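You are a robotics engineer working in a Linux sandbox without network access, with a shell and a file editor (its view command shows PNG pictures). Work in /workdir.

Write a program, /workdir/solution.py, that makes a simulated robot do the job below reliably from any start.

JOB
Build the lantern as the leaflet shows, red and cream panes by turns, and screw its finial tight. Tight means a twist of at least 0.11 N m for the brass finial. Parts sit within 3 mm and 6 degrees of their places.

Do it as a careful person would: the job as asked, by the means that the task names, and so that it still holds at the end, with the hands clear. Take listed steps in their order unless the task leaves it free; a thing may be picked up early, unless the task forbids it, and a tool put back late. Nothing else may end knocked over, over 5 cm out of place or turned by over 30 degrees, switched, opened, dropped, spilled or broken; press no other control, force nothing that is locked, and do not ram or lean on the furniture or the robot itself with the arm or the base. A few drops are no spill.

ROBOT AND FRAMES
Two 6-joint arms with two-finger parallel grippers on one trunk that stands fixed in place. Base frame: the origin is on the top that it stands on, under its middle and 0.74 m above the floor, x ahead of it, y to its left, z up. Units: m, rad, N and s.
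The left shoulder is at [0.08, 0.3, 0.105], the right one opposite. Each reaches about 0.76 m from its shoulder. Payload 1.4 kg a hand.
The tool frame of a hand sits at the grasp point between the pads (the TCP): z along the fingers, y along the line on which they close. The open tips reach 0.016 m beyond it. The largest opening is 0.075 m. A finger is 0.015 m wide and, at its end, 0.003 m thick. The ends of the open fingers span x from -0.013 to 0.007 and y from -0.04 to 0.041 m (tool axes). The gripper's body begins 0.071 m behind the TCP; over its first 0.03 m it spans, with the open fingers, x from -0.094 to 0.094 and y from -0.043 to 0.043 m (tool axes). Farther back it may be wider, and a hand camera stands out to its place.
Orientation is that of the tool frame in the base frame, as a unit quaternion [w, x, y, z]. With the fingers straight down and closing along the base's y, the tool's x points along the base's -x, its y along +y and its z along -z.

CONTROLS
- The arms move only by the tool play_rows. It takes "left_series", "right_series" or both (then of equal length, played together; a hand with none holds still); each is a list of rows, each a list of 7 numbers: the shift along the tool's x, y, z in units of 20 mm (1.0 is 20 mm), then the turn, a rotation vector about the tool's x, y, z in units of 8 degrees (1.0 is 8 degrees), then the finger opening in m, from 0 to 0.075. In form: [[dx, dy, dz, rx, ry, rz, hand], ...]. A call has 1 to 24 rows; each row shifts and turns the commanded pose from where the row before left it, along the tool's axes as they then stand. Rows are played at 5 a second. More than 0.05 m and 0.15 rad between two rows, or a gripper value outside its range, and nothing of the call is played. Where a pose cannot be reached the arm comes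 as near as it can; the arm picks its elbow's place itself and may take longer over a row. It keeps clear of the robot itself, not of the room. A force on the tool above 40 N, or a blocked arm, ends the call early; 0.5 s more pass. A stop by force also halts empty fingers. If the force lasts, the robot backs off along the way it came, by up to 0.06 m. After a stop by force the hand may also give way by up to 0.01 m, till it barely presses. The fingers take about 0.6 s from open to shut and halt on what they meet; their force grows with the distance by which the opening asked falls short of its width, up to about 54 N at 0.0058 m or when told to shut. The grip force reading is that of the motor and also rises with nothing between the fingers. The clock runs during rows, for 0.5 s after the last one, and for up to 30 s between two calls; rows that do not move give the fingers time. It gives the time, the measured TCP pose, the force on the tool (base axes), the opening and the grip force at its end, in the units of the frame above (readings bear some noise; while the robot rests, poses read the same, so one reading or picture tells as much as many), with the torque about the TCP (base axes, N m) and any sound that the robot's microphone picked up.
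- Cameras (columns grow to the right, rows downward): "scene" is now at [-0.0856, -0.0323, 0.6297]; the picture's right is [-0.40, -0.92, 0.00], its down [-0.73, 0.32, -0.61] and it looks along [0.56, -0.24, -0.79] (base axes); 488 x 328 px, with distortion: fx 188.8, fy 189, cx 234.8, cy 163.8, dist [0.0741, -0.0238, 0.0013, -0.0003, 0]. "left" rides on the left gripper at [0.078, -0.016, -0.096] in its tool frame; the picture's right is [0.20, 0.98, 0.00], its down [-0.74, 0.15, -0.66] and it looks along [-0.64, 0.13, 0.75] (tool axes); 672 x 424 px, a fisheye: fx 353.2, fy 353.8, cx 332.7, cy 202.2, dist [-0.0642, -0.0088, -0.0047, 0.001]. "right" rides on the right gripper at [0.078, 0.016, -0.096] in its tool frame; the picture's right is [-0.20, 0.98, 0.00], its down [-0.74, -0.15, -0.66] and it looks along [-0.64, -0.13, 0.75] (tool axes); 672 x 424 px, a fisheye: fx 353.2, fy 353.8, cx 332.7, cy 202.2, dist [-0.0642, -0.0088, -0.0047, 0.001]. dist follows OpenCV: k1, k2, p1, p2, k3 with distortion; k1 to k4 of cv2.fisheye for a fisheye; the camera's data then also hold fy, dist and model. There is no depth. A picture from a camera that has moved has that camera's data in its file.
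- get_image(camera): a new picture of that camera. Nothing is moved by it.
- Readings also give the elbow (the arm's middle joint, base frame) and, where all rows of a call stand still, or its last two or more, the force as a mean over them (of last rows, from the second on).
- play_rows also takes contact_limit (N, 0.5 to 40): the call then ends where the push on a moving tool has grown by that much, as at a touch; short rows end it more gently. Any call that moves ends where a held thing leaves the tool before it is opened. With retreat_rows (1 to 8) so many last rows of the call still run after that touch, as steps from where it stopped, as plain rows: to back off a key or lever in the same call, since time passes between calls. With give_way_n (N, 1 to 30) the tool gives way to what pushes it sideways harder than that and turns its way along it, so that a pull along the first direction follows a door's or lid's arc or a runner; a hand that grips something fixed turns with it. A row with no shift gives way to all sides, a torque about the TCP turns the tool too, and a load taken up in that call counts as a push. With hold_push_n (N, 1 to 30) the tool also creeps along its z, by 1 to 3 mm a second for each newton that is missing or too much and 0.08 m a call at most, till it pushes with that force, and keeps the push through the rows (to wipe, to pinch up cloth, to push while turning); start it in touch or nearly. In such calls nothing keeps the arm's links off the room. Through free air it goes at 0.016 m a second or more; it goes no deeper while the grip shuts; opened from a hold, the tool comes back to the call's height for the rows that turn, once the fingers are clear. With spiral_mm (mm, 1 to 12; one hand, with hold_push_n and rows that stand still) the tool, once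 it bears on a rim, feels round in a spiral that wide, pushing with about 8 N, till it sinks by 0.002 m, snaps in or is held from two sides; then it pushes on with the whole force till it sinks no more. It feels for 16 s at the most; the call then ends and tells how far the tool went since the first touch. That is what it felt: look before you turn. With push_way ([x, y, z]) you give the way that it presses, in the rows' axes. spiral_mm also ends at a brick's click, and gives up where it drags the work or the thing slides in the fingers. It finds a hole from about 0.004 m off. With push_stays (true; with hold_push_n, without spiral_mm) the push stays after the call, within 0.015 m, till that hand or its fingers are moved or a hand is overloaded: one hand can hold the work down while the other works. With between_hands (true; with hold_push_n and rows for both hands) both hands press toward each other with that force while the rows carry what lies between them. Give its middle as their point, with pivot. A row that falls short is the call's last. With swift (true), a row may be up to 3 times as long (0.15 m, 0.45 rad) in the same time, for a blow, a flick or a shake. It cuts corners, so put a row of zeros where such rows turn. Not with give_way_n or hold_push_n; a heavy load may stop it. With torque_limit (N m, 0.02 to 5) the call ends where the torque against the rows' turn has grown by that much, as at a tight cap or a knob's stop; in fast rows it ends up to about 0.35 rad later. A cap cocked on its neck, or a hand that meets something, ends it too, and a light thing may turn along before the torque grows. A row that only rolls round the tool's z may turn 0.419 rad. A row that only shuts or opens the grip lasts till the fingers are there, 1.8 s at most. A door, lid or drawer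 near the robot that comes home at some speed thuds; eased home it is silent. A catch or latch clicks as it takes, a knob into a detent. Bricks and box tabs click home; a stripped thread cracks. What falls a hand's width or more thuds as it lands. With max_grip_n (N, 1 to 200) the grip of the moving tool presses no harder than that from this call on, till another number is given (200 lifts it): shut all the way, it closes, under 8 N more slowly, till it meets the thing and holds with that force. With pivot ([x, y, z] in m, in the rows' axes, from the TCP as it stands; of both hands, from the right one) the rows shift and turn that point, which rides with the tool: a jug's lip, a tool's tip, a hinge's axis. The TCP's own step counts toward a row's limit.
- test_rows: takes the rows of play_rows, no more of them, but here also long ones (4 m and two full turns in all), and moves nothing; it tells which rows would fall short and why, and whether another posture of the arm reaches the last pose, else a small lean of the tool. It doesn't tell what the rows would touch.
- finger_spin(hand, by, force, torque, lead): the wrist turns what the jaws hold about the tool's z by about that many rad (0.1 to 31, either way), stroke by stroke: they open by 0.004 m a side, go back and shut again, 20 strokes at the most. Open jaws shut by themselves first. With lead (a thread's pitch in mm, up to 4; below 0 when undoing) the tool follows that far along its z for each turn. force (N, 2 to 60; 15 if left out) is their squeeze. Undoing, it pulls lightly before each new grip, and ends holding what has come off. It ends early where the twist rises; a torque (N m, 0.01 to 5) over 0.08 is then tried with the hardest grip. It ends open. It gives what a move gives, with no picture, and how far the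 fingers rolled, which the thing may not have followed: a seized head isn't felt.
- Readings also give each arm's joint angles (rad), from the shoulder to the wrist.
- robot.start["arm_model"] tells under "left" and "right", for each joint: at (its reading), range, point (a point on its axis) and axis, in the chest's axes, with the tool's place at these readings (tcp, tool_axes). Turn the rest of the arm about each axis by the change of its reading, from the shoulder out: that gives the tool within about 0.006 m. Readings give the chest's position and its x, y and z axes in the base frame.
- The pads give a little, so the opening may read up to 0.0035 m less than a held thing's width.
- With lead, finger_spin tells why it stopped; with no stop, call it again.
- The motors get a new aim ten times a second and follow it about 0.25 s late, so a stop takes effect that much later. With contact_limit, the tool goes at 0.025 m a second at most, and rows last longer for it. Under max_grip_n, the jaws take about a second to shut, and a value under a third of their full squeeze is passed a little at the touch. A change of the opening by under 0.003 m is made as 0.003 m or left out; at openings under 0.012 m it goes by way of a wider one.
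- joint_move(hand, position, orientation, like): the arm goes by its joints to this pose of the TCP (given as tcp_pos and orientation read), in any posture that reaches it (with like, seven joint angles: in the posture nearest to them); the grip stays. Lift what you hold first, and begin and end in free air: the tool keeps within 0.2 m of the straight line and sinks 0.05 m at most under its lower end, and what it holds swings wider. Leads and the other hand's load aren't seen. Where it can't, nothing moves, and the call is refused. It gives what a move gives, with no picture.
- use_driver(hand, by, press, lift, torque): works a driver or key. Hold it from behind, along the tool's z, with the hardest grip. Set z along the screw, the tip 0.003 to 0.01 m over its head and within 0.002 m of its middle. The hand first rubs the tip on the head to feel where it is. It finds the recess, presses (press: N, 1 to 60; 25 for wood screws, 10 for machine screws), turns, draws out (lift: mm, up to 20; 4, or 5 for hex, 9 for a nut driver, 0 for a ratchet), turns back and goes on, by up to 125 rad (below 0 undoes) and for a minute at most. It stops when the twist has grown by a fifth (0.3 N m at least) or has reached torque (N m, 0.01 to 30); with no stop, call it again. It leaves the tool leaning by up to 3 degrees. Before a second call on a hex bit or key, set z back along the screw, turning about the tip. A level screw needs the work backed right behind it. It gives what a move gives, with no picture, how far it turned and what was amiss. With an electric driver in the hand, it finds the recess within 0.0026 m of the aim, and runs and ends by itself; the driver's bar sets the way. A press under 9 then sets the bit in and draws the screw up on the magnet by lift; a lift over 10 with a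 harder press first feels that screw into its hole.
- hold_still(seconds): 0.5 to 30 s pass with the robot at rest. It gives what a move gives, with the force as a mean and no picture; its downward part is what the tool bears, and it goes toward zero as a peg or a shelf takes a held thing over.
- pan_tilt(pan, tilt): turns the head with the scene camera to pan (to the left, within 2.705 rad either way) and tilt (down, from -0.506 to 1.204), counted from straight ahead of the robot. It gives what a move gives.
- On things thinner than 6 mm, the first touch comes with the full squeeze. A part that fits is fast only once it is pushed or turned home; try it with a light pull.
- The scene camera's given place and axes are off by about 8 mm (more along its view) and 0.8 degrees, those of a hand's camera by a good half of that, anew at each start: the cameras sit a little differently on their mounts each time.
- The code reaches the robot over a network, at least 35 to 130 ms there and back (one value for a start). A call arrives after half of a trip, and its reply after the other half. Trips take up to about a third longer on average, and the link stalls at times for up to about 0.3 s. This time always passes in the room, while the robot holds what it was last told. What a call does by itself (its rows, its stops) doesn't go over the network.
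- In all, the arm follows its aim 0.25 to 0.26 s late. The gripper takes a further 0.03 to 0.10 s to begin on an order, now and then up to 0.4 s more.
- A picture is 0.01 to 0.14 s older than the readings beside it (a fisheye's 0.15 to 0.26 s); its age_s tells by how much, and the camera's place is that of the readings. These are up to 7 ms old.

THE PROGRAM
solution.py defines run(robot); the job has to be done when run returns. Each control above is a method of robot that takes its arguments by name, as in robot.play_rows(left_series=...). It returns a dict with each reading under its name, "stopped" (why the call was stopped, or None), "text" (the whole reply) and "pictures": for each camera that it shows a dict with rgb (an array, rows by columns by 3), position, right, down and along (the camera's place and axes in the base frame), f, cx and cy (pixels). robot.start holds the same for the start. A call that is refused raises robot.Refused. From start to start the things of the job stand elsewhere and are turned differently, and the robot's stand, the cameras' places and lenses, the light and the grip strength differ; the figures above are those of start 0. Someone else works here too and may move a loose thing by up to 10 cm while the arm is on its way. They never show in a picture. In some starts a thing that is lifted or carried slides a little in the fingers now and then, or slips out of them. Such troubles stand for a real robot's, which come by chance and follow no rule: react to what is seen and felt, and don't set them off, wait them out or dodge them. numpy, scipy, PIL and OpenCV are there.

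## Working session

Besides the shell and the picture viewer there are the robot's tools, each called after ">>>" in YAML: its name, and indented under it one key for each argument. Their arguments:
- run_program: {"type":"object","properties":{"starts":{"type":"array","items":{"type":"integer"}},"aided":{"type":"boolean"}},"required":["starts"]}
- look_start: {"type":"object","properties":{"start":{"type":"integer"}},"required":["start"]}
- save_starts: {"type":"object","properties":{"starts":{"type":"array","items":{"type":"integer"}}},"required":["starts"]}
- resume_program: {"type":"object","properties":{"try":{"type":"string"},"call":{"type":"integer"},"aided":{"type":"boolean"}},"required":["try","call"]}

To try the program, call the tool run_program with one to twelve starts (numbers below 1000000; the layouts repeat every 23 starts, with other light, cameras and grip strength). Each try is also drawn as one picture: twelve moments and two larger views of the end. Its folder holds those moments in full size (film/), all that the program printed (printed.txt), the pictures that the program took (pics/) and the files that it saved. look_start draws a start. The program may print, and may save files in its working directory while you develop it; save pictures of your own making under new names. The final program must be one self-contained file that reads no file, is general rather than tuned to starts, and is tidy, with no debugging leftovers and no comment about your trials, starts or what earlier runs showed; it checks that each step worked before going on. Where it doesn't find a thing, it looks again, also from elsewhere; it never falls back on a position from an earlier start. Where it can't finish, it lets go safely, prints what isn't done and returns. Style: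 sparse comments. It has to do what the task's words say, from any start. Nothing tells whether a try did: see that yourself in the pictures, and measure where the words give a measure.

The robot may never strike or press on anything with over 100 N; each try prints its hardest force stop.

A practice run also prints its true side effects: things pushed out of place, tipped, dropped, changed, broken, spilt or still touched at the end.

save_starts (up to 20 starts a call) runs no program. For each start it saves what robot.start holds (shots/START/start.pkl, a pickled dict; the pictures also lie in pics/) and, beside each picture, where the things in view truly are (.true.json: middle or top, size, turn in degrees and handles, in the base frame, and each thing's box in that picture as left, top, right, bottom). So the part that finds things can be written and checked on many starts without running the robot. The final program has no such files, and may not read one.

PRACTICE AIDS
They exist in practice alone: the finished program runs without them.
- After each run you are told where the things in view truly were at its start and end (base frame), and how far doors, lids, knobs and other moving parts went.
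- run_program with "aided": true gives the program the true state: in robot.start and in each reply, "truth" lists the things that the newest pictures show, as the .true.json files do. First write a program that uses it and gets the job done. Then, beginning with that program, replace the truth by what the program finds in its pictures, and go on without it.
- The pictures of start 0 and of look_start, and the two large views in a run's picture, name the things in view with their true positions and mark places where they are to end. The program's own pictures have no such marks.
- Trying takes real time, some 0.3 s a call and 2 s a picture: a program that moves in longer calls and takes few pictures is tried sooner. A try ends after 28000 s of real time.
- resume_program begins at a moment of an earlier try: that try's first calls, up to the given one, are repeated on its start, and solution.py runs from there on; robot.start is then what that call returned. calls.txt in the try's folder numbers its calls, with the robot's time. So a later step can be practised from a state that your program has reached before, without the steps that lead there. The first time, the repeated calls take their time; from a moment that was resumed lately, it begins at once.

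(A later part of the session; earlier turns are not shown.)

```bash
cd /workdir && cat src/a_geom.py src/b_vision.py
```

```text
"""Builds the table lantern: candle, six posts, red panes, cream panes, roof, finial.

The right hand does the work. Every part is placed by fitting a model of it to
pictures, since the arm's own readings are off by several millimetres and degrees.
"""
import collections
import contextlib
import copy
import functools
import itertools

import cv2
import numpy as np
from scipy.optimize import least_squares
from scipy.spatial.transform import Rotation

MM = 1e-3
DEG = np.pi / 180
X, Y, Z = np.eye(3)


# ---------------------------------------------------------------- rigid motions

def unit(v):
    v = np.asarray(v, float)
    return v / (np.linalg.norm(v, axis=-1, keepdims=True) + 1e-15)


def length(v):
    return float(np.linalg.norm(v))


def skew(v):
    return np.array([[0, -v[2], v[1]], [v[2], 0, -v[0]], [-v[1], v[0], 0.0]])


def rot(v):
    a = length(v)
    if a < 1e-12:
        return np.eye(3)
    k = skew(np.asarray(v) / a)
    return np.eye(3) + np.sin(a) * k + (1 - np.cos(a)) * k @ k


def rotvec(r):
    return Rotation.from_matrix(r[:3, :3]).as_rotvec()


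def pose(p=(0, 0, 0), r=None):
    t = np.eye(4)
    t[:3, 3] = p
    if r is not None:
        t[:3, :3] = r
    return t


def flat(x, y, yaw=0.0, z=0.0):
    return pose((x, y, z), rot(Z * yaw))


def inv(t):
    return pose(-t[:3, :3].T @ t[:3, 3], t[:3, :3].T)


def apply(t, points):
    return np.asarray(points) @ t[:3, :3].T + t[:3, 3]


def shifted(t, d):
    return pose(d) @ t


def nudged(t, d):
    """The pose shifted by d[:3] and turned by d[3:], in its own axes."""
    return t @ pose(d[:3], rot(d[3:]))


def gap(a, b):
    """The nudge that takes pose a to pose b."""
    d = inv(a) @ b
    return np.r_[d[:3, 3], rotvec(d)]


def turned(t, v, about):
    return pose(about) @ pose(r=rot(v)) @ pose(-np.asarray(about)) @ t


def swing(a, b):
    """The smallest turn that takes direction a to direction b."""
    axis = np.cross(a, b)
    return unit(axis) * np.arctan2(length(axis), np.dot(a, b))


def wrap(a, period=2 * np.pi):
    return (a + period / 2) % period - period / 2


def heading(v):
    return float(np.arctan2(v[1], v[0]))


def bearing(a):
    return np.array([np.cos(a), np.sin(a), 0.0])


def lean(t):
    return float(np.arccos(np.clip(t[2, 2], -1, 1)))


def hand_axes(yaw, tilt=0.0):
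    """Fingers down, then tilted towards the heading yaw; the camera is behind."""
    return rot(Z * yaw) @ rot(-Y * tilt) @ np.diag([-1.0, 1.0, -1.0])


# ---------------------------------------------------------------- arm kinematics

JOINT_RANGE = np.array([[-2.583, 3.019], [-1.536, 2.059], [0.035, 3.054],
                        [-1.536, 1.536], [0.035, 3.107], [-2.059, 2.059]])
SIGN = {"right": 1.0, "left": -1.0}
UPPER_ARM, FOREARM, WRIST = 0.264, np.array([-0.06, 0.0, 0.245]), 0.074
HAND = np.array([0.044, 0.0, 0.1663])


def shoulder(side):
    return np.array([0.06, -0.3 * SIGN[side], 0.105])


def chain(side, q):
    """The tool's pose, a point on each joint's axis, and the axes."""
    s = SIGN[side]
    r1 = rot(Z * s * q[0])
    p1 = shoulder(side)
    p2 = p1 + r1[:, 0] * 0.02
    p3 = p2 + r1 @ rot(Y * q[1])[:, 2] * UPPER_ARM
    p4 = p3 + r1 @ rot(Y * (q[1] + q[2])) @ FOREARM
    r4 = r1 @ rot(Y * (q[1] + q[2] + q[3]))
    p5 = p4 + r4[:, 2] * WRIST
    r6 = r4 @ rot(X * s * (q[4] - np.pi / 2)) @ rot(Z * s * q[5])
    axes = np.array([s * Z, r1[:, 1], r1[:, 1], r1[:, 1], s * r4[:, 0], s * r6[:, 2]])
    return pose(p5 + r6 @ HAND, r6), np.array([p1, p2, p3, p4, p5, p5]), axes


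def forward(side, q):
    return chain(side, q)[0]


def inverse(side, t):
    """Joint angles for a tool pose, and how far they stay within their ranges."""
    s = SIGN[side]
    w = t[:3, 3] - t[:3, :3] @ HAND - shoulder(side)
    a = heading(w)
    m = rot(-Z * a) @ t[:3, :3]
    sway = np.arcsin(np.clip(m[1, 2], -1, 1))
    pitch = np.arctan2(m[0, 2], m[2, 2]) % (2 * np.pi)
    roll = heading(((rot(Y * pitch) @ rot(-X * sway)).T @ m)[:, 0])
    u = np.hypot(w[0], w[1]) - 0.02 - WRIST * np.sin(pitch)
    v = w[2] - WRIST * np.cos(pitch)
    fore = length(FOREARM)
    c = (u * u + v * v - UPPER_ARM ** 2 - fore ** 2) / (2 * UPPER_ARM * fore)
    bend = np.arccos(np.clip(c, -1, 1))
    q2 = np.arctan2(u, v) - np.arctan2(fore * np.sin(bend), UPPER_ARM + fore * np.cos(bend))
    q3 = bend + np.arctan2(-FOREARM[0], FOREARM[2])
    q = np.array([s * a, q2, q3, pitch - q2 - q3, np.pi / 2 - s * sway, s * roll])
    room = min((q - JOINT_RANGE[:, 0]).min(), (JOINT_RANGE[:, 1] - q).min(), 2 * (0.96 - c))
    return q, room


def bearing_from(side, p):
    return heading(np.asarray(p)[:2] - shoulder(side)[:2])


def radius_from(side, p):
    return length(np.asarray(p)[:2] - shoulder(side)[:2])


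# ---------------------------------------------------------------- pictures

def ramp(x, low, high):
    return np.clip((x - low) / (high - low), 0, 1)


# By the log of red over green, the log of green over blue, and the brightness.
TINTS = {
    "wood": lambda u, v, b: ramp(u, 0.33, 0.47),
    "brass": lambda u, v, b: ramp(v - u, 0.25, 0.5) * ramp(b, 20, 35),
    "white": lambda u, v, b: ramp(u + v, 0.34, 0.24) * ramp(b, 45, 70),
    "red": lambda u, v, b: ramp(u - v, 0.55, 0.8),
}


class Picture:
    def __init__(self, data):
        self.rgb = np.asarray(data["rgb"], np.float32)
        self.soft = cv2.GaussianBlur(self.rgb, (0, 0), 0.6)
        u, _, v = np.linalg.svd(np.array([data["right"], data["down"], data["along"]], float).T)
        self.read = pose(data["position"], u @ v)
        self.pose = self.read
        self.f = np.array([data["f"], data.get("fy", data["f"])], float)
        self.c = np.array([data["cx"], data["cy"]], float)
        self.k = np.r_[np.asarray(data.get("dist", []), float), np.zeros(5)][:5]
        self.fisheye = data.get("model") == "fisheye"
        self.size = np.array(self.rgb.shape[1::-1])
        self.blind = np.zeros(self.rgb.shape[:2], np.uint8)
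        self.tints = {}

    def tint(self, name):
        """How much each pixel looks like a material, from 0 to 1."""
        if name not in self.tints:
            r, g, b = np.moveaxis(np.log(self.soft + 4), -1, 0)
            self.tints[name] = TINTS[name](r - g, g - b, self.soft.max(2)).astype(np.float32)
        return self.tints[name]

    def pixels(self, c):
        """Pixels of points given in the camera's axes."""
        k = self.k
        if self.fisheye:
            r = np.hypot(c[..., 0], c[..., 1]) + 1e-12
            t = np.minimum(np.arctan2(r, c[..., 2]), 1.35)
            s = t * t
            m = c[..., :2] * (t * (1 + s * (k[0] + s * (k[1] + s * (k[2] + s * k[3])))) / r)[..., None]
        else:
            x, y = (c[..., i] / np.maximum(c[..., 2], 1e-3) for i in (0, 1))
            s = np.minimum(x * x + y * y, 3.0)
            g = 1 + s * (k[0] + s * (k[1] + s * k[4]))
            m = np.stack([x * g + 2 * k[2] * x * y + k[3] * (s + 2 * x * x),
                          y * g + 2 * k[3] * x * y + k[2] * (s + 2 * y * y)], -1)
        return m * self.f + self.c

    def project(self, points):
        return self.pixels(apply(inv(self.pose), points))

    def rays(self, uv):
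        """Unit rays through pixels, in the camera's axes."""
        uv = np.asarray(uv, float)
        m = (uv - self.c) / self.f
        for _ in range(25):
            if self.fisheye:
                t = np.linalg.norm(m, axis=-1, keepdims=True)
                c = np.concatenate([unit(m) * np.sin(t), np.cos(t)], -1)
            else:
                c = unit(np.concatenate([m, np.ones_like(m[..., :1])], -1))
            m = m + 0.8 * (uv - self.pixels(c)) / self.f
        return c

    def on_level(self, uv, z):
        d = self.rays(uv) @ self.pose[:3, :3].T
        return self.pose[:3, 3] + d * ((z - self.pose[2, 3]) / np.minimum(d[..., 2], -1e-3))[..., None]

    def usable(self, uv, border=4):
        inside = ((uv > border) & (uv < self.size - 1 - border)).all(-1)
        if self.fisheye:
            inside &= np.linalg.norm(uv - self.c, axis=-1) < 0.49 * self.size[0]
        i = np.clip(np.rint(uv), 0, self.size - 1).astype(int)
        return inside & (self.blind[i[..., 1], i[..., 0]] == 0)

    def sample(self, uv, image=None):
        image = self.soft if image is None else image
        m = np.ascontiguousarray(uv, np.float32).reshape(-1, 2)
        count = len(m)
        m = np.vstack([m, np.zeros((-count % 512 + 512, 2), np.float32)]).reshape(-1, 512, 2)
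        out = cv2.remap(image, m, None, cv2.INTER_LINEAR, borderMode=cv2.BORDER_REPLICATE)
        return out.reshape((-1,) + image.shape[2:])[:count].reshape(uv.shape[:-1] + image.shape[2:])


# ---------------------------------------------------------------- models and their fit

# Colour steps across an edge, seen from its inner side to its outer side.
BRIGHTER = np.array([0.33, 0.33, 0.33])
GREENER = np.array([0.0, 1.0, 0.0])
BLUER = np.array([-0.5, 0.0, 1.3])
REDDER = np.array([1.5, -1.0, -0.5])
TO_BRASS = np.array([-0.1, 1.2, -0.6])
ANY = np.zeros(3)
OUTER, RING, HOLE, FOOT, HEAD, PIN, SILK, RIB = range(1, 9)


def marks_of(points, along, outward, step, tag):
    """Rows of point, direction, outer side, colour step and tag."""
    n = len(points)
    return np.hstack([np.broadcast_to(a, (n, 3)) for a in (points, along, outward, step)] + [np.full((n, 1), tag)])


def spaced(a, b, count):
    a, b = np.asarray(a, float), np.asarray(b, float)
    return a + (b - a) * (np.arange(count)[:, None] + 0.5) / count


class Model:
    """Edges to look for, convex solids that hide them, and balls (x, y, z, radius) for its bulk."""

    def __init__(self):
        self.marks = np.zeros((0, 13))
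        self.contours = []
        self.solids = []
        self.balls = np.zeros((0, 4))

    def line(self, a, b, outward, step, count, tag=0):
        self.marks = np.vstack([self.marks, marks_of(spaced(a, b, count), unit(np.subtract(b, a)), outward, step, tag)])

    def circle(self, centre, r, step, count, tag=0, outward=None):
        a = np.arange(count) * 2 * np.pi / count
        out = np.c_[np.cos(a), np.sin(a), 0 * a]
        rows = marks_of(np.asarray(centre) + r * out, np.cross(Z, out), out if outward is None else outward, step, tag)
        self.marks = np.vstack([self.marks, rows])

    def round(self, r0, z0, r1, z1, step, count, tag=0):
        """The outline of a cone or cylinder about the z axis."""
        r, z = spaced((r0, z0), (r1, z1), count).T
        slope = (r1 - r0) / (z1 - z0)

        def contour(eye):
            c = (r + slope * (eye[2] - z)) / max(length(eye[:2]), 1e-6)
            ok = np.tile(np.abs(c) < 0.95, 2)
            a = heading(eye) + np.outer([-1, 1], np.arccos(c.clip(-1, 1))).ravel()
            out = np.c_[np.cos(a), np.sin(a), 0 * a]
            points = out * np.tile(r, 2)[:, None] + np.outer(np.tile(z, 2), Z)
            return marks_of(points, unit(Z + slope * out), out, step, tag)[ok]

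        self.contours.append(contour)

    def rim(self, r, z, below, above, step, count, tag=0):
        """A round edge between faces with (r, z) normals, which counts where just one of them is seen."""
        a = np.arange(count) * 2 * np.pi / count
        out = np.c_[np.cos(a), np.sin(a), 0 * a]
        points, faces = out * r + z * Z, [out * n[0] + Z * n[1] for n in (below, above)]
        rows = marks_of(points, np.cross(Z, out), sum(faces), step, tag)
        self.contours.append(lambda eye: rows[np.prod([((eye - points) * n).sum(1) for n in faces], 0) < 0])

    def lathe(self, profile, step, spacing):
        """A solid turned about the z axis, from (r, z) points in mm that go up its side."""
        p = np.array([(0, profile[0][1])] + profile + [(0, profile[-1][1])]) * MM
        normals = unit(np.diff(p, axis=0)[:, ::-1] * [1, -1])
        for (r0, z0), (r1, z1), below, above in zip(p[1:], p[2:], normals, normals[1:]):
            if below[0] * above[1] - below[1] * above[0] > 0:
                self.rim(r0, z0, below, above, step, 4 + int(r0 / 0.0004), OUTER)
            if z1 > z0:
                self.round(r0, z0, r1, z1, step, 1 + int((z1 - z0) / spacing), OUTER)
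                self.prism((0, 0), r0, z0, r1, z1, 16 if max(r0, r1) > 0.005 else 8)

    def rod(self, a, b, r, step, count, tag=0):
        points, along = np.tile(spaced(a, b, count), (2, 1)), unit(np.subtract(b, a))
        sides = np.repeat([-1.0, 1.0], count)[:, None]

        def contour(eye):
            out = unit(np.cross(along, eye - points)) * sides
            return marks_of(points + r * out, along, out, step, tag)

        self.contours.append(contour)

    def crease(self, a, b, face, other, step, count, tag=0):
        """An edge between two faces, which counts where just one of them is seen."""
        rows = marks_of(spaced(a, b, count), unit(np.subtract(b, a)), np.add(face, other), step, tag)
        self.contours.append(lambda eye: rows[:count * int(np.dot(face, eye - a) * np.dot(other, eye - a) < 0)])

    def prism(self, centre, r0, z0, r1, z1, sides=12):
        a = (np.arange(sides) + 0.5) * 2 * np.pi / sides
        c = np.cos(np.pi / sides)

        def walls(r, slope):
            n = np.c_[np.cos(a), np.sin(a), np.full(sides, -slope)]
            return np.c_[n, n[:, :2] @ np.asarray(centre)[:2] + r * c - slope * z0] / np.hypot(1, slope)

        slope = (r1 - r0) / (z1 - z0) * c
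        bounds = [walls(max(r0, r1), 0.0)] * int(abs(slope) > 1)
        self.solids.append(np.vstack([walls(r0, slope), *bounds, [0, 0, 1, z1], [0, 0, -1, -z0]]))

    def box(self, low, high, t=np.eye(4)):
        self.solids.append(box_solid(low, high, t))

    def include(self, other, t):
        def contour(eye):
            m = other.seen_from(apply(inv(t), eye))
            return np.hstack([apply(t, m[:, :3]), m[:, 3:6] @ t[:3, :3].T, m[:, 6:9] @ t[:3, :3].T, m[:, 9:]])

        self.contours.append(contour)
        self.solids += [moved_solid(s, t) for s in other.solids]
        return self

    def seen_from(self, eye):
        return np.vstack([self.marks] + [contour(eye) for contour in self.contours])


def strung(a, b, count, radius=0.0):
    t = np.linspace(0, 1, count)[:, None]
    return np.c_[np.asarray(a) * (1 - t) + np.asarray(b) * t, np.full(count, radius)]


def moved_balls(balls, t):
    return np.c_[apply(t, balls[:, :3]), balls[:, 3]]


def box_solid(low, high, t=np.eye(4)):
    return moved_solid(np.c_[np.vstack([np.eye(3), -np.eye(3)]), np.r_[high, -np.asarray(low)]], t)


def moved_solid(planes, t):
    n = planes[:, :3] @ t[:3, :3].T
    return np.c_[n, planes[:, 3] + n @ t[:3, 3]]


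def hidden(points, eye, solids, grow=-0.0003):
    out = np.zeros(len(points), bool)
    d = eye - points
    for s in solids:
        k = d @ s[:, :3].T
        k[np.abs(k) < 1e-12] = 1e-12
        t = (s[:, 3] + grow - points @ s[:, :3].T) / k
        out |= np.where(k < 0, t, 0).max(1).clip(0) < np.where(k > 0, t, 1).min(1).clip(None, 1)
    return out


def find_edges(pic, uv, normal, step, reach):
    """For each mark the offset along its normal of the best colour step, and its strength."""
    s = np.arange(-reach - 1.5, reach + 1.51, 0.5)
    along = normal[:, ::-1] * [1, -1]
    grid = (uv[:, None, None] + normal[:, None, None] * s[None, :, None, None]
            + along[:, None, None] * np.array([-1.2, 0, 1.2])[None, None, :, None])
    v = pic.sample(grid).mean(2)
    rise = v[:, 4:] - v[:, :-4]
    signed = np.abs(step).sum(1) > 0
    g = np.where(signed[:, None], (rise * step[:, None]).sum(2), np.linalg.norm(rise, axis=2) * 0.6)
    s = s[2:-2]
    peak = np.zeros_like(g, bool)
    peak[:, 1:-1] = (g[:, 1:-1] >= g[:, :-2]) & (g[:, 1:-1] > g[:, 2:])
    strength = g / (6 + 0.1 * v[:, 2:-2].mean(2))
    merit = np.where(peak, np.tanh(np.maximum(strength, 0) / 2.5) * np.exp(-0.5 * (s / (0.9 * reach)) ** 2), 0)
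    k = merit.argmax(1).clip(1, len(s) - 2)
    i = np.arange(len(uv))
    a, b, c = g[i, k - 1], g[i, k], g[i, k + 1]
    fine = np.clip(0.5 * (a - c) / np.minimum(a - 2 * b + c, -1e-6), -0.5, 0.5)
    return s[k] + 0.5 * fine, np.where(merit[i, k] > 0, strength[i, k], 0)


class Fit:
    """A model's pose in the base frame, with what the edges tell about it (own axes)."""

    def __init__(self, t, info, pull, match, seen, marks, hits):
        self.pose, self.info, self.pull = t, info, pull
        self.match, self.seen = match, seen
        self.marks, self.hits = marks, hits

    def share(self, tag):
        mine = self.marks[:, 12] == tag
        return float(self.hits[mine].mean()) if mine.sum() >= 3 else 0.0


def outline(pic, model, t, others=()):
    """The marks of a model that a picture should show."""
    to_cam = inv(pic.pose) @ t
    eye = inv(to_cam)[:3, 3]
    marks = model.seen_from(eye)
    marks = marks[pic.usable(pic.pixels(apply(to_cam, marks[:, :3])))]
    marks = marks[~hidden(marks[:, :3], eye, model.solids)]
    beside = marks[:, :3] + 0.0004 * unit(marks[:, 6:9])
    behind = beside + 0.004 * unit(beside - eye)
    if OUTER in marks[:, 12]:
        marks = marks[(marks[:, 12] != OUTER) | ~hidden(behind, 2 * beside - eye, model.solids, 0.0)]
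    if len(others) and len(marks):
        marks = marks[~hidden(apply(t, marks[:, :3]), pic.pose[:3, 3], others, 0.0015)]
    return marks


def edge_rows(pic, marks, t, reach):
    to_cam = inv(pic.pose) @ t
    r = to_cam[:3, :3]
    c = apply(to_cam, marks[:, :3])
    uv = pic.pixels(c)
    slope = np.stack([(pic.pixels(c + 1e-5 * r[:, i]) - uv) / 1e-5 for i in range(3)], -1)
    normal = unit(np.einsum("nij,nj->ni", slope, marks[:, 3:6]))[:, ::-1] * [1, -1]
    side = np.einsum("ni,nij,nj->n", normal, slope, marks[:, 6:9])
    normal = normal * np.where(side < 0, -1, 1)[:, None]
    offset, strength = find_edges(pic, uv, normal, marks[:, 9:12], reach)
    g = np.einsum("ni,nij->nj", normal, slope)
    return np.hstack([g, np.cross(marks[:, :3], g)]), offset, strength


def fit(pics, model, guess, spread, reaches=(4, 3, 2, 2, 1.5), others=(), start=None):
    """Fits a model to the edges in pictures; spread is the guess's 6 x 6 covariance or deviations."""
    pics = pics if isinstance(pics, (list, tuple)) else [pics]
    spread = np.asarray(spread, float)
    prior = np.linalg.inv(spread if spread.ndim == 2 else np.diag(spread ** 2 + 1e-14))
    t = guess if start is None else start
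    for n, reach in enumerate(reaches):
        if n % 2 == 0:
            marks = [outline(p, model, t, others) for p in pics]
        rows = [edge_rows(p, m, t, reach) for p, m in zip(pics, marks) if len(m)]
        if not rows:
            return Fit(t, np.zeros((6, 6)), np.zeros(6), 0.0, 0, np.zeros((0, 13)), np.zeros(0, bool))
        jac, offset, strength = (np.concatenate(a) for a in zip(*rows))
        trust = np.clip((strength - 0.35) / 1.2, 0, 1) / 0.6 ** 2
        d = np.zeros(6)
        for scale in np.geomspace(reach, max(0.5, 0.25 * reach), 5):
            w = trust / (1 + ((offset - jac @ d) / scale) ** 2) ** 2
            info = jac.T @ (jac * w[:, None])
            d = np.linalg.solve(info + prior, jac.T @ (w * offset) + prior @ gap(t, guess))
        t = nudged(t, d)
    miss = offset - jac @ d
    hits = (np.abs(miss) < 0.8) & (strength > 0.6)
    return Fit(t, info, jac.T @ (w * miss), float(hits.mean()), len(hits), np.vstack(marks), hits)


def sweep(pic, model, poses, blur=2.0, others=(), around=None):
    """How well the model's edges meet the picture's at each of many nearby poses."""
    around = poses[len(poses) // 2] if around is None else around
    marks = outline(pic, model, around, others)
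    if len(marks) < 8:
        return np.zeros(len(poses))
    marks = marks[::max(1, len(marks) // 160)]
    image = cv2.GaussianBlur(pic.rgb, (0, 0), blur * 0.6)
    to_cam = inv(pic.pose)
    base = apply(to_cam @ around, marks[:, :3])
    r = (to_cam @ around)[:3, :3]
    uv = pic.pixels(base)
    normal = unit(pic.pixels(base + 1e-5 * marks[:, 3:6] @ r.T) - uv)[:, ::-1] * [1, -1]
    side = ((pic.pixels(base + 1e-5 * marks[:, 6:9] @ r.T) - uv) * normal).sum(1)
    normal = normal * np.where(side < 0, -blur, blur)[:, None] * 0.75
    t = to_cam @ np.asarray(poses)
    uv = pic.pixels(np.einsum("kij,nj->kni", t[:, :3, :3], marks[:, :3]) + t[:, None, :3, 3])
    a, b = pic.sample(uv - normal, image), pic.sample(uv + normal, image)
    signed = np.abs(marks[:, 9:12]).sum(1) > 0
    g = np.where(signed, ((b - a) * marks[:, 9:12]).sum(2), 0.4 * np.linalg.norm(b - a, axis=2))
    return (np.tanh(g / (12 + 0.1 * (a + b).mean(2))) * pic.usable(uv)).mean(1)


def spread_at(frame, deviations, t):
    """The root of the covariance of pose t, where it is uncertain along and about another frame's axes."""
    r, p = (inv(t) @ frame)[:3, :3], (inv(t) @ frame)[:3, 3]
    return np.block([[r, skew(p) @ r], [0 * r, r]]) * deviations


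def hunt(pic, model, guess, frame, deviations, others=(), count=2500):
    """Fits a model that may be far from its guess, by deviations along and about a frame's axes."""
    rng, in_frame, around = np.random.default_rng(0), inv(frame) @ guess, guess
    kept = np.zeros((1, 6))
    for blur, noise in ((9, 1.2), (7, 0.5), (5, 0.25), (3.5, 0.12), (2.5, 0.06)):
        tries = np.vstack([kept, kept[np.arange(count) % len(kept)] + noise * rng.normal(size=(count, 6))])
        moves = np.tile(np.eye(4), (len(tries), 1, 1))
        moves[:, :3, 3] = (tries * deviations)[:, :3]
        moves[:, :3, :3] = Rotation.from_rotvec((tries * deviations)[:, 3:]).as_matrix()
        poses = frame @ moves @ in_frame
        order = np.argsort(0.002 * (tries ** 2).sum(1) - sweep(pic, model, poses, blur, others, around))
        kept, around = tries[order[:40]], poses[order[0]]
    root = spread_at(frame, deviations, around)
    fits = [fit(pic, model, poses[k], root @ root.T / 9, (6, 5, 4, 3, 2, 2, 1.5), others) for k in order[:30:10]]
    return max(fits, key=lambda f: f.match)
```

```bash
cd /workdir && cat src/c_models.py src/d_arm.py
```

```text
# ---------------------------------------------------------------- the parts

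BASE_R, SOCKET_R, SOCKET_TOP, FLOOR, RING_TOP = 0.0919, 0.072, 0.031, 0.019, 0.028
SLOT_R = SOCKET_R * np.cos(30 * DEG)
POST_LENGTH, CANDLE_TOP, FINIAL_R = 0.146, 0.0455, 0.0125
ROOF_Z, HUB_R, HUB_TOP, STUD_TOP = 0.153, 0.0148, 0.058, 0.068
PANE = np.array([0.005, 0.052, 0.132])


def socket_place(k):
    return flat(0, 0, k * 60 * DEG) @ pose((SOCKET_R, 0, FLOOR))


def slot_place(k):
    """x points outwards, through the pane."""
    return flat(0, 0, (k * 60 + 30) * DEG) @ pose((SLOT_R, 0, FLOOR))


def corners(r, count):
    return np.array([r * bearing(2 * np.pi * k / count)[:2] for k in range(count)])


def hexagon_balls(r, z, radius):
    c = np.c_[corners(r, 6), np.full(6, z)]
    return np.vstack([strung(c[k - 1], c[k], 2 + int(r / 0.012), radius)[1:] for k in range(6)])


def make_base():
    m = Model()
    m.balls = np.vstack([hexagon_balls(BASE_R - 0.003, 0.004, 0.004), hexagon_balls(0.079, 0.022, 0.007)])
    m.circle((0, 0, RING_TOP), 0.0192, TO_BRASS, 36, RING)
    m.circle((0, 0, RING_TOP), 0.0231, -TO_BRASS, 36, RING)
    m.prism((0, 0), BASE_R, 0, BASE_R, 0.007, 6)
    m.prism((0, 0), 0.086, 0, 0.086, FLOOR, 6)
    for k in range(6):
        c = socket_place(k)[:3, 3] * [1, 1, 0]
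        m.circle(c + SOCKET_TOP * Z, 0.0040, BRIGHTER, 12, HOLE)
        m.circle(c + SOCKET_TOP * Z, 0.009, ANY, 14)
        m.prism(c, 0.009, 0, 0.009, SOCKET_TOP)
        t = slot_place(k)
        top = SOCKET_TOP - FLOOR - 0.0002
        for s in (-1, 1):
            ends = np.array([[0, -0.025, top], [0, 0.025, top]])
            m.line(*apply(t, ends + X * s * 0.003), t[:3, 0] * s, BRIGHTER, 7)
            m.line(*apply(t, ends + X * s * 0.00625), t[:3, 0] * s, ANY, 6)
            m.box((s * 0.0046 - 0.0016, -0.027, 0), (s * 0.0046 + 0.0016, 0.027, top), t)
        a, b = bearing(k * 60 * DEG), bearing((k + 1) * 60 * DEG)
        for r, z, step in ((BASE_R, 0.0008, GREENER), (BASE_R, 0.007, ANY), (0.0865, FLOOR, ANY)):
            m.line(a * r + z * Z, b * r + z * Z, t[:3, 0] - (z < 0.001) * Z, step, 8)
    return m


# A finger in the tool's axes: z, then the x of its slanted edge and its thickness.
FINGER = np.array([[0.016, -0.005, 0.0027], [0.007, -0.0115, 0.0047], [-0.0105, -0.028, 0.008],
                   [-0.023, -0.040, 0.013], [-0.036, -0.062, 0.019], [-0.056, -0.094, 0.027],
                   [-0.066, -0.094, 0.027]])
FINGER_BACK = 0.007


def finger_corners(opening, s):
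    return np.array([[[x, s * (opening / 2 + y), z] for x in (FINGER_BACK, edge) for y in (0, thick)]
                     for z, edge, thick in FINGER])


def blind_out_hand(pic, tool, opening, margin):
    """Marks the pixels that the hand itself covers."""
    parts = [np.array([[x, y, -0.06] for x in np.linspace(-0.094, 0.012, 6) for y in np.linspace(-0.07, 0.07, 9)]
                      + [[0.012, y, -0.1] for y in np.linspace(-0.07, 0.07, 9)])]
    for s in (-1, 1):
        c = finger_corners(opening, s)
        parts += [np.vstack(pair) for pair in zip(c, c[1:])]
    pic.blind[:] = 0
    for points in parts:
        cv2.fillConvexPoly(pic.blind, cv2.convexHull(np.rint(pic.project(apply(tool, points))).astype(np.int32)), 1)
    pic.blind = cv2.dilate(pic.blind, cv2.getStructuringElement(cv2.MORPH_ELLIPSE, (2 * margin + 1,) * 2))


def blind_out(pic, balls, margin=3):
    uv = pic.project(balls[:, :3])
    reach = pic.f[0] * balls[:, 3] / np.linalg.norm(balls[:, :3] - pic.pose[:3, 3], axis=1) + margin
    points = (uv[:, None] + reach[:, None, None] * corners(1.0, 8)).reshape(-1, 2)
    cv2.fillConvexPoly(pic.blind, cv2.convexHull(np.rint(points).astype(np.int32)), 1)


def make_fingers(opening):
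    m = Model()
    for s in (-1, 1):
        c = finger_corners(opening, s)
        for i, count in ((0, 5), (1, 8), (2, 5), (3, 5)):
            m.line(c[i, 1], c[i + 1, 1], s * Y, ANY, count)
        m.line(c[0, 0], c[0, 1], Z, ANY, 3)
        for i, count in ((0, 4), (1, 8)):
            m.line(c[i, 2], c[i + 1, 2], -s * Y, ANY, count)
    return m


def make_post():
    m = Model()
    half = [(1.75, 0), (3.85, 4), (3.85, 12), (6.3, 12)]
    m.lathe(half + [(r, 146 - z) for r, z in half[::-1]], GREENER, 0.005)
    for end, s, tag in ((0.0, 1, FOOT), (POST_LENGTH, -1, HEAD)):
        m.circle((0, 0, end + s * 0.0174), 0.00645, -TO_BRASS, 20, tag, -s * Z)
        m.circle((0, 0, end + s * 0.02075), 0.00645, -TO_BRASS, 20, tag, s * Z)
    m.balls = np.vstack([strung(0.018 * Z, 0.128 * Z, 14, 0.0065), strung(0.004 * Z, 0.142 * Z, 24, 0.004)])
    return m


def make_pane(to_silk=None, proud=0.0):
    m = Model()
    x, y, z, frame = PANE[0] / 2, PANE[1] / 2, PANE[2], 0.004
    m.box((-x, -y, 0), (x, y, z))
    for s, w in itertools.product((-1, 1), repeat=2):
        end = z * (w > 0)
        m.crease((s * x, w * y, 0), (s * x, w * y, z), s * X, w * Y, GREENER, 16)
        m.crease((s * x, -y, end), (s * x, y, end), s * X, w * Z, GREENER, 10)
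        m.crease((-x, s * y, end), (x, s * y, end), s * Y, w * Z, GREENER, 4)
        if to_silk is not None:
            face, inner, end = s * (x + proud), y - frame, end - w * frame
            m.line((face, w * inner, frame), (face, w * inner, z - frame), -w * Y, to_silk, 16, SILK)
            m.line((face, -inner, end), (face, inner, end), -w * Z, to_silk, 10, SILK)
    m.balls = np.vstack([strung((0, w, x), (0, w, z - x), 13, x) for w in np.linspace(x - y, y - x, 6)])
    return m


def make_candle():
    m = Model()
    m.lathe([(19, 0), (19, CANDLE_TOP / MM)], ANY, 0.005)
    m.circle((0, 0, CANDLE_TOP), 0.019, -Z, 36, RING)
    m.round(0.0043, 0.0523, 0.001, 0.066, BLUER, 4, PIN)
    m.rim(0.0043, 0.0523, (1, -0.4), (1, 0.25), BLUER, 12, PIN)
    m.prism((0, 0), 0.0035, CANDLE_TOP, 0.002, 0.066, 6)
    m.balls = np.vstack([strung((*p, 0.002), (*p, CANDLE_TOP - 0.002), 4, 0.002) for p in corners(0.017, 12)]
                        + [[0, 0, 0.06, 0.006]])
    return m


def make_roof():
    m = Model()
    under, eave = 0.013, 0.017
    ribs = [(0.024, 0.037), (0.0483, 0.0259), (0.085, 0.0187)]
    m.prism((0, 0), BASE_R, under, BASE_R, eave, 6)
    m.prism((0, 0), BASE_R - 0.001, eave, 0.0483, 0.025, 6)
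    m.prism((0, 0), 0.0483, 0.025, 0.024, 0.036, 6)
    m.prism((0, 0), HUB_R, under, HUB_R, HUB_TOP, 16)
    m.prism((0, 0), 0.0017, HUB_TOP, 0.0017, STUD_TOP, 6)
    m.circle((0, 0, HUB_TOP), HUB_R, ANY, 28, RING)
    m.circle((0, 0, 0.0361), HUB_R, BRIGHTER, 20)
    m.round(HUB_R, 0.0361, HUB_R, HUB_TOP, BRIGHTER, 5)
    m.round(0.0021, HUB_TOP, 0.0021, STUD_TOP, -TO_BRASS, 4, PIN)
    for k in range(6):
        a, b, out = bearing(k * 60 * DEG), bearing((k + 1) * 60 * DEG), bearing((k * 60 + 30) * DEG)
        for (r0, z0), (r1, z1) in zip(ribs, ribs[1:]):
            m.rod(a * r0 + z0 * Z, a * r1 + z1 * Z, 0.00086, -TO_BRASS, 6, RIB)
        m.crease(a * BASE_R + eave * Z, b * BASE_R + eave * Z, out, Z + 0.2 * out, GREENER, 12)
        m.crease(a * BASE_R + under * Z, b * BASE_R + under * Z, out, -Z, GREENER, 12)
        m.prism(a * SOCKET_R, 0.009, 0, 0.009, under, 6)
        m.box((-0.005, -0.03, 0), (0.005, 0.03, under), shifted(slot_place(k), -Z * FLOOR))
    m.balls = np.vstack([hexagon_balls(BASE_R - 0.002, 0.015, 0.003), hexagon_balls(SOCKET_R + 0.002, 0.007, 0.007),
                         hexagon_balls(0.05, 0.02, 0.007), hexagon_balls(0.025, 0.025, 0.012)])
    return m


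def make_finial():
    m = Model()
    m.lathe([(12.7, 0), (12.7, 12), (9, 12), (11.6, 17.5), (11.9, 20.5), (6, 27.5), (7.2, 31.2), (0.5, 41.5)], BLUER, 0.003)
    m.circle((0, 0, 0), 0.0031, BRIGHTER, 10, HOLE)
    m.balls = np.array([(*p, 0.002, 0.002) for p in corners(0.0107, 10)] + [(0, 0, 0.02, 0.012), (0, 0, 0.035, 0.006)])
    return m


def make_rack(model, places, half):
    m = Model()
    for t in places:
        m.include(model, t)
    m.box(np.multiply(half, [-1, -1, 0]), half)
    return m


BASE, POST, CANDLE, ROOF, FINIAL = make_base(), make_post(), make_candle(), make_roof(), make_finial()
RED, CREAM = make_pane(REDDER, 0.0004), make_pane(GREENER)
POST_PLACES = [pose((x, y, 0.002)) for x in (-0.023, 0.023) for y in (-0.046, 0, 0.046)]
PANE_PLACES = [pose(((k - 2.5) * 0.045, 0, 0.003)) for k in range(6)]
POST_RACK = make_rack(POST, POST_PLACES, (0.039, 0.065, 0.014))
PANE_RACK = make_rack(make_pane(), PANE_PLACES, (0.128, 0.036, 0.015))


# ---------------------------------------------------------------- the arm

class Trouble(Exception):
    """A step did not come off."""


CAMERA = {"right": pose((0.0783, 0.0162, -0.0965), rot([-0.5155, -0.632, 1.6894])),
          "left": pose((0.0783, -0.0162, -0.0965), rot([-0.5994, -0.4882, 1.3036]))}

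# What differs from the readings, with its usual value and its spread.
OFFSETS, MOUNT, STAND, BACKLASH, SAG = slice(0, 6), slice(6, 12), slice(12, 15), slice(15, 21), slice(21, 25)
USUAL = np.r_[np.zeros(15), np.array([0.12, 0.05, 0.02, 0.05, 0.07, 0.12, 1.3, -1.4, 4.7, 3.8]) * DEG]
SPREAD = np.r_[0.05 * DEG, [2.5 * DEG] * 5, [5 * MM] * 3, [0.7 * DEG] * 3, 2 * MM, [1.2 * DEG] * 2,
               [0.06 * DEG] * 6, [0.8 * DEG] * 4]
STIFFNESS = np.array([80.0, 80.0, 80.0, 10.0, 10.0, 10.0])
SHAKE = np.r_[[0.6 * MM] * 3, [0.14 * DEG] * 3]
OPEN = 0.075


def jacobian(side, q, point=None):
    t, points, axes = chain(side, q)
    return np.vstack([np.cross(axes, (t[:3, 3] if point is None else point) - points).T, axes.T])


def leeway(q):
    """How far motor angles stay within their ranges; a stretched elbow leaves the wrist less pitch."""
    bend = max(q[2] - 14 * DEG, 0.1)
    return min((q - JOINT_RANGE[:, 0]).min(), (JOINT_RANGE[:, 1] - q).min(), JOINT_RANGE[3, 1] - 0.028 / bend - q[3])


class Arm:
    """One arm, with the difference between its motors' readings and its true pose."""

    def __init__(self, robot, side):
        self.robot, self.side = robot, side
        self.errors, self.origin, self.doubt = USUAL.copy(), np.eye(4), 0.04
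        self.slack = np.zeros(6)
        self.q = None
        self.read(robot.start)
        self.aim = None
        self.opening, self.load = OPEN, 0.0

    def read(self, reply):
        get = lambda name: np.array(reply[f"{self.side}_{name}"], float)
        self.pass_through(get("joint angles")[[0, 1, 3, 4, 5, 6]])
        self.reply = reply
        self.force, self.torque = get("contact_force"), get("torque")
        self.width = float(get("gripper_width"))

    def pass_through(self, q):
        if self.q is not None:
            self.slack = np.clip(self.slack - (q - self.q) / (0.15 * DEG), -1, 1)
        self.q = q

    def links(self, q, slack=0.0, errors=None, levers=None):
        errors = self.errors if errors is None else errors
        levers = jacobian(self.side, q)[2] if levers is None else levers
        return q + errors[OFFSETS] + errors[BACKLASH] * slack - np.r_[0, errors[SAG], 0] * levers

    def stand(self, errors=None):
        z, roll, pitch = (self.errors if errors is None else errors)[STAND]
        return self.origin @ pose(Z * z, rot([roll, pitch, 0.0]))

    def tool_at(self, q, slack=0.0, errors=None, levers=None):
        return self.stand(errors) @ forward(self.side, self.links(q, slack, errors, levers))

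    def mount(self, errors=None):
        return nudged(CAMERA[self.side], (self.errors if errors is None else errors)[MOUNT])

    @property
    def tool(self):
        return self.tool_at(self.q, self.slack)

    def motors(self, tool):
        """Motor angles for a true tool pose, and how far they stay within their ranges."""
        links, room = inverse(self.side, inv(self.stand()) @ tool)
        q = 2 * links - self.links(links)
        return q, min(room + 0.1, leeway(q))

    def bulk(self):
        """Boxes around the arm's links and its hand."""
        t, p, _ = chain(self.side, self.links(self.q))
        t, p, spread = self.stand() @ t, apply(self.stand(), p), self.width / 2 + 0.027
        boxes = [((-0.094, -0.045, -0.2), (0.102, 0.045, -0.06), t), ((-0.094, -spread, -0.06), (0.007, spread, -0.03), t),
                 ((-0.05, 0.011 - spread, -0.03), (0.007, spread - 0.011, 0.016), t)]
        boxes += [((-0.04, -0.04, -0.04), (0.04, 0.04, length(b - a) + 0.04), pose(a, rot(swing(Z, b - a))))
                  for a, b in zip(p[1:], p[2:5])]
        return [box_solid(np.subtract(low, self.doubt), np.add(high, self.doubt), t) for low, high, t in boxes]

    def picture(self, margin=4):
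        pic = Picture(self.robot.get_image(camera=self.side)["pictures"][self.side])
        pic.q, pic.slack, pic.width = self.q, self.slack, self.width
        self.place(pic, margin)
        return pic

    def place(self, pic, margin=4):
        pic.tool = self.tool_at(pic.q, pic.slack)
        pic.pose = pic.tool @ self.mount()
        blind_out_hand(pic, pic.tool, pic.width, margin)

    def friction(self, q):
        """How far each command lies from its joint at ease, and how far beyond that it must go to move it."""
        levers = jacobian(self.side, q)[2]
        return (levers * (np.array([0, 0.5, 0.9, 0, 3.7, 0]) * DEG + self.load / STIFFNESS),
                np.maximum([0.36, 0.35, 0.95, 0.8, 0.66, 0.8], np.abs(levers) * [0, 3.7, 0, 7.5, 0, 0]) * DEG)

    def sync(self):
        """Makes the commanded pose known again."""
        q = np.clip(self.q + self.friction(self.q)[0], JOINT_RANGE[:, 0] + 0.01, JOINT_RANGE[:, 1] - 0.01)
        t = forward(self.side, q)
        x, y, z, w = Rotation.from_matrix(t[:3, :3]).as_quat()
        self.read(self.robot.joint_move(hand=self.side, position=t[:3, 3].tolist(), orientation=[w, x, y, z],
                                        like=np.insert(q, 2, 0.0).tolist()))
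        self.aim = q

    def play(self, aims, pace=1.0, rest=3, **options):
        """Leads the command through motor angles, in rows as long as the pace allows."""
        if self.aim is None:
            self.sync()
        rows, q, last = [], self.aim, forward(self.side, self.aim)
        for aim in aims:
            aim = np.clip(aim, JOINT_RANGE[:, 0] + 0.002, JOINT_RANGE[:, 1] - 0.002)
            marks = [forward(self.side, q + (aim - q) * k / 4) for k in range(5)]
            steps = np.array([gap(a, b) for a, b in zip(marks, marks[1:])]) * 4
            count = int(np.ceil(max(np.linalg.norm(steps[:, :3], axis=1).max() / 0.04,
                                    np.linalg.norm(steps[:, 3:], axis=1).max() / 0.135, 1e-6) / pace))
            for k in range(count):
                t = forward(self.side, q + (aim - q) * (k + 1) / count)
                d = gap(last, t)
                rows.append([*(d[:3] / 0.02), *(d[3:] / (8 * DEG)), self.opening])
                last = t
            q = aim
        rows += [[0.0] * 6 + [self.opening]] * rest
        self.aim = q
        for k in range(0, len(rows), 24):
            series = {f"{self.side}_series": [[float(v) for v in row] for row in rows[k:k + 24]]}
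            self.read(self.robot.play_rows(**series, **options))
            if self.reply["stopped"] or "out of reach" in self.reply["text"]:
                self.aim = None
                return False
        return True

    def lead(self, path):
        """Commands that make the sticky joints follow motor angles."""
        aims, last, side = [], self.q, np.zeros(6)
        for q in path:
            moves = np.abs(q - last) > 0.08 * DEG
            side = np.where(moves, np.sign(q - last), side)
            last = np.where(moves, q, last)
            ease, band = self.friction(q)
            aims.append(q + ease + side * band)
        return aims

    def follow(self, path, pace=1.0, **options):
        if self.aim is None:
            self.sync()
        aims = self.lead(path)
        for q in path[:-1]:
            self.pass_through(q)
        return self.play(aims, pace, **options)

    def slide(self, tool, step=0.01, **options):
        """Goes to a tool pose in a straight line."""
        return self.follow([self.motors(t)[0] for t in between(self.tool, tool, step)], **options)

    def inch(self, step):
        """Urges some joints on by a little, and leaves the others at ease."""
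        if self.aim is None:
            self.sync()
        ease, band = self.friction(self.q)
        way = np.sign(step)
        lag = np.maximum((self.aim - self.q - ease) * way, 0.72 * band)
        return self.play([self.q + ease + way * (lag + 0.05 * DEG) + 0.7 * step], rest=0)

    def settle(self, tool, near=0.25 * DEG, tries=8):
        """Brings each joint near its angle for a tool pose."""
        goal = inverse(self.side, inv(self.stand()) @ tool)[0]
        for _ in range(tries):
            miss = goal - self.links(self.q, self.slack)
            miss[np.abs(miss) < near * np.array([0.6, 1.4, 1.6, 1, 1, 1])] = 0
            if not miss.any() or not self.inch(miss):
                return

    def arc(self, place):
        """The way that the shoulder alone moves a place, for each metre of height."""
        way = jacobian(self.side, self.q, place)[:3, 1]
        return way / min(way[2], -0.08) * [1, 1, 0] + Z

    def steer(self, tip, goal, near, tries=14):
        """Brings a point of the tool near a goal: across the fingers, along them, and in height."""
        across = unit(self.tool[:3, 1] * [1, 1, 0])
        axes = np.array([across, np.cross(Z, across)])
        axes = np.vstack([axes - np.outer(axes @ self.arc(goal), Z), Z]) / np.asarray(near)[:, None]
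        joints, last = [0, 1, 3], 0.0
        for _ in range(tries):
            place = apply(self.tool, tip)
            miss = axes @ (goal - place)
            if max(length(miss[:2]), abs(miss[2])) < 1:
                return True
            levers = axes @ jacobian(self.side, self.q, place)[:3]
            if last * np.linalg.solve(levers[:, joints], miss)[2] < 0:
                joints[2] = 5 - joints[2]
            wanted = np.linalg.solve(levers[:, joints], miss)
            step = np.zeros(6)
            step[joints] = wanted * (np.linalg.norm(levers[:, joints] * wanted, axis=0) > 0.55)
            last = step[joints[2]] or last
            if not self.inch(step):
                break
        return False

    def lower(self, tip, height):
        """Lets a point of the tool down lightly by the shoulder alone; false where something bears it first."""
        stalls = 0
        while apply(self.tool, tip)[2] > height:
            before = apply(self.tool, tip)[2]
            ease, band = self.friction(self.q)
            ease[1] += 1.45 * band[1] + (0.15 + 0.2 * stalls) * DEG
            moved = self.play([self.q + ease], rest=0) and before - apply(self.tool, tip)[2] > 0.0004
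            stalls = 0 if moved else stalls + 1
            if stalls == 4 or stalls >= 2 and self.force[2] > 2.2:
                return False
        return True

    def relax(self):
        self.play([self.q + self.friction(self.q)[0]], rest=0)

    def grip(self, opening, **options):
        self.opening = opening
        self.play([], **options)
        return self.width


def between(a, b, step):
    d = gap(a, b)
    count = int(np.ceil(max(length(d[:3]), 0.15 * length(d[3:]), 1e-6) / step))
    return [nudged(a, d * (k + 1) / count) for k in range(count)]


def calibrate(arm, sightings, fingers):
    """Fits the arm's errors to lists of (picture, fit), one for each thing that lies flat on the table."""
    sights = [(k, p, jacobian(arm.side, p.q)[2], inv(p.pose) @ same_turn(f.pose, seen[0][1].pose),
               np.linalg.inv(np.linalg.cholesky(np.linalg.inv(f.info / 4 + np.eye(6)) + np.diag(SHAKE ** 2))))
              for k, seen in enumerate(sightings) for p, f in seen]
    count = len(USUAL)

    def misses(x):
        errors, places = x[:count], [flat(*v) for v in x[count:].reshape(-1, 3)]
        mount = arm.mount(errors)
        rows = [weight @ gap(inv(arm.tool_at(p.q, p.slack, errors, levers) @ mount) @ places[k], seen)
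                for k, p, levers, seen, weight in sights]
        rows = [r / (1 + r @ r / 16) ** 0.25 for r in rows]
        rows += [gap(mount, seen) / np.r_[[1.0 * MM] * 3, [0.6 * DEG] * 3] for seen in fingers]
        return np.concatenate(rows + [(errors - USUAL) / SPREAD])

    places = [np.r_[seen[0][1].pose[:2, 3], heading(seen[0][1].pose[:3, 0])] for seen in sightings]
    x = least_squares(misses, np.concatenate([arm.errors] + places), ftol=1e-3,
                      x_scale=np.r_[SPREAD, np.full(3 * len(places), 0.02)]).x
    arm.errors, arm.doubt = x[:count], 0.0
    return [flat(*v) for v in x[count:].reshape(-1, 3)]
```

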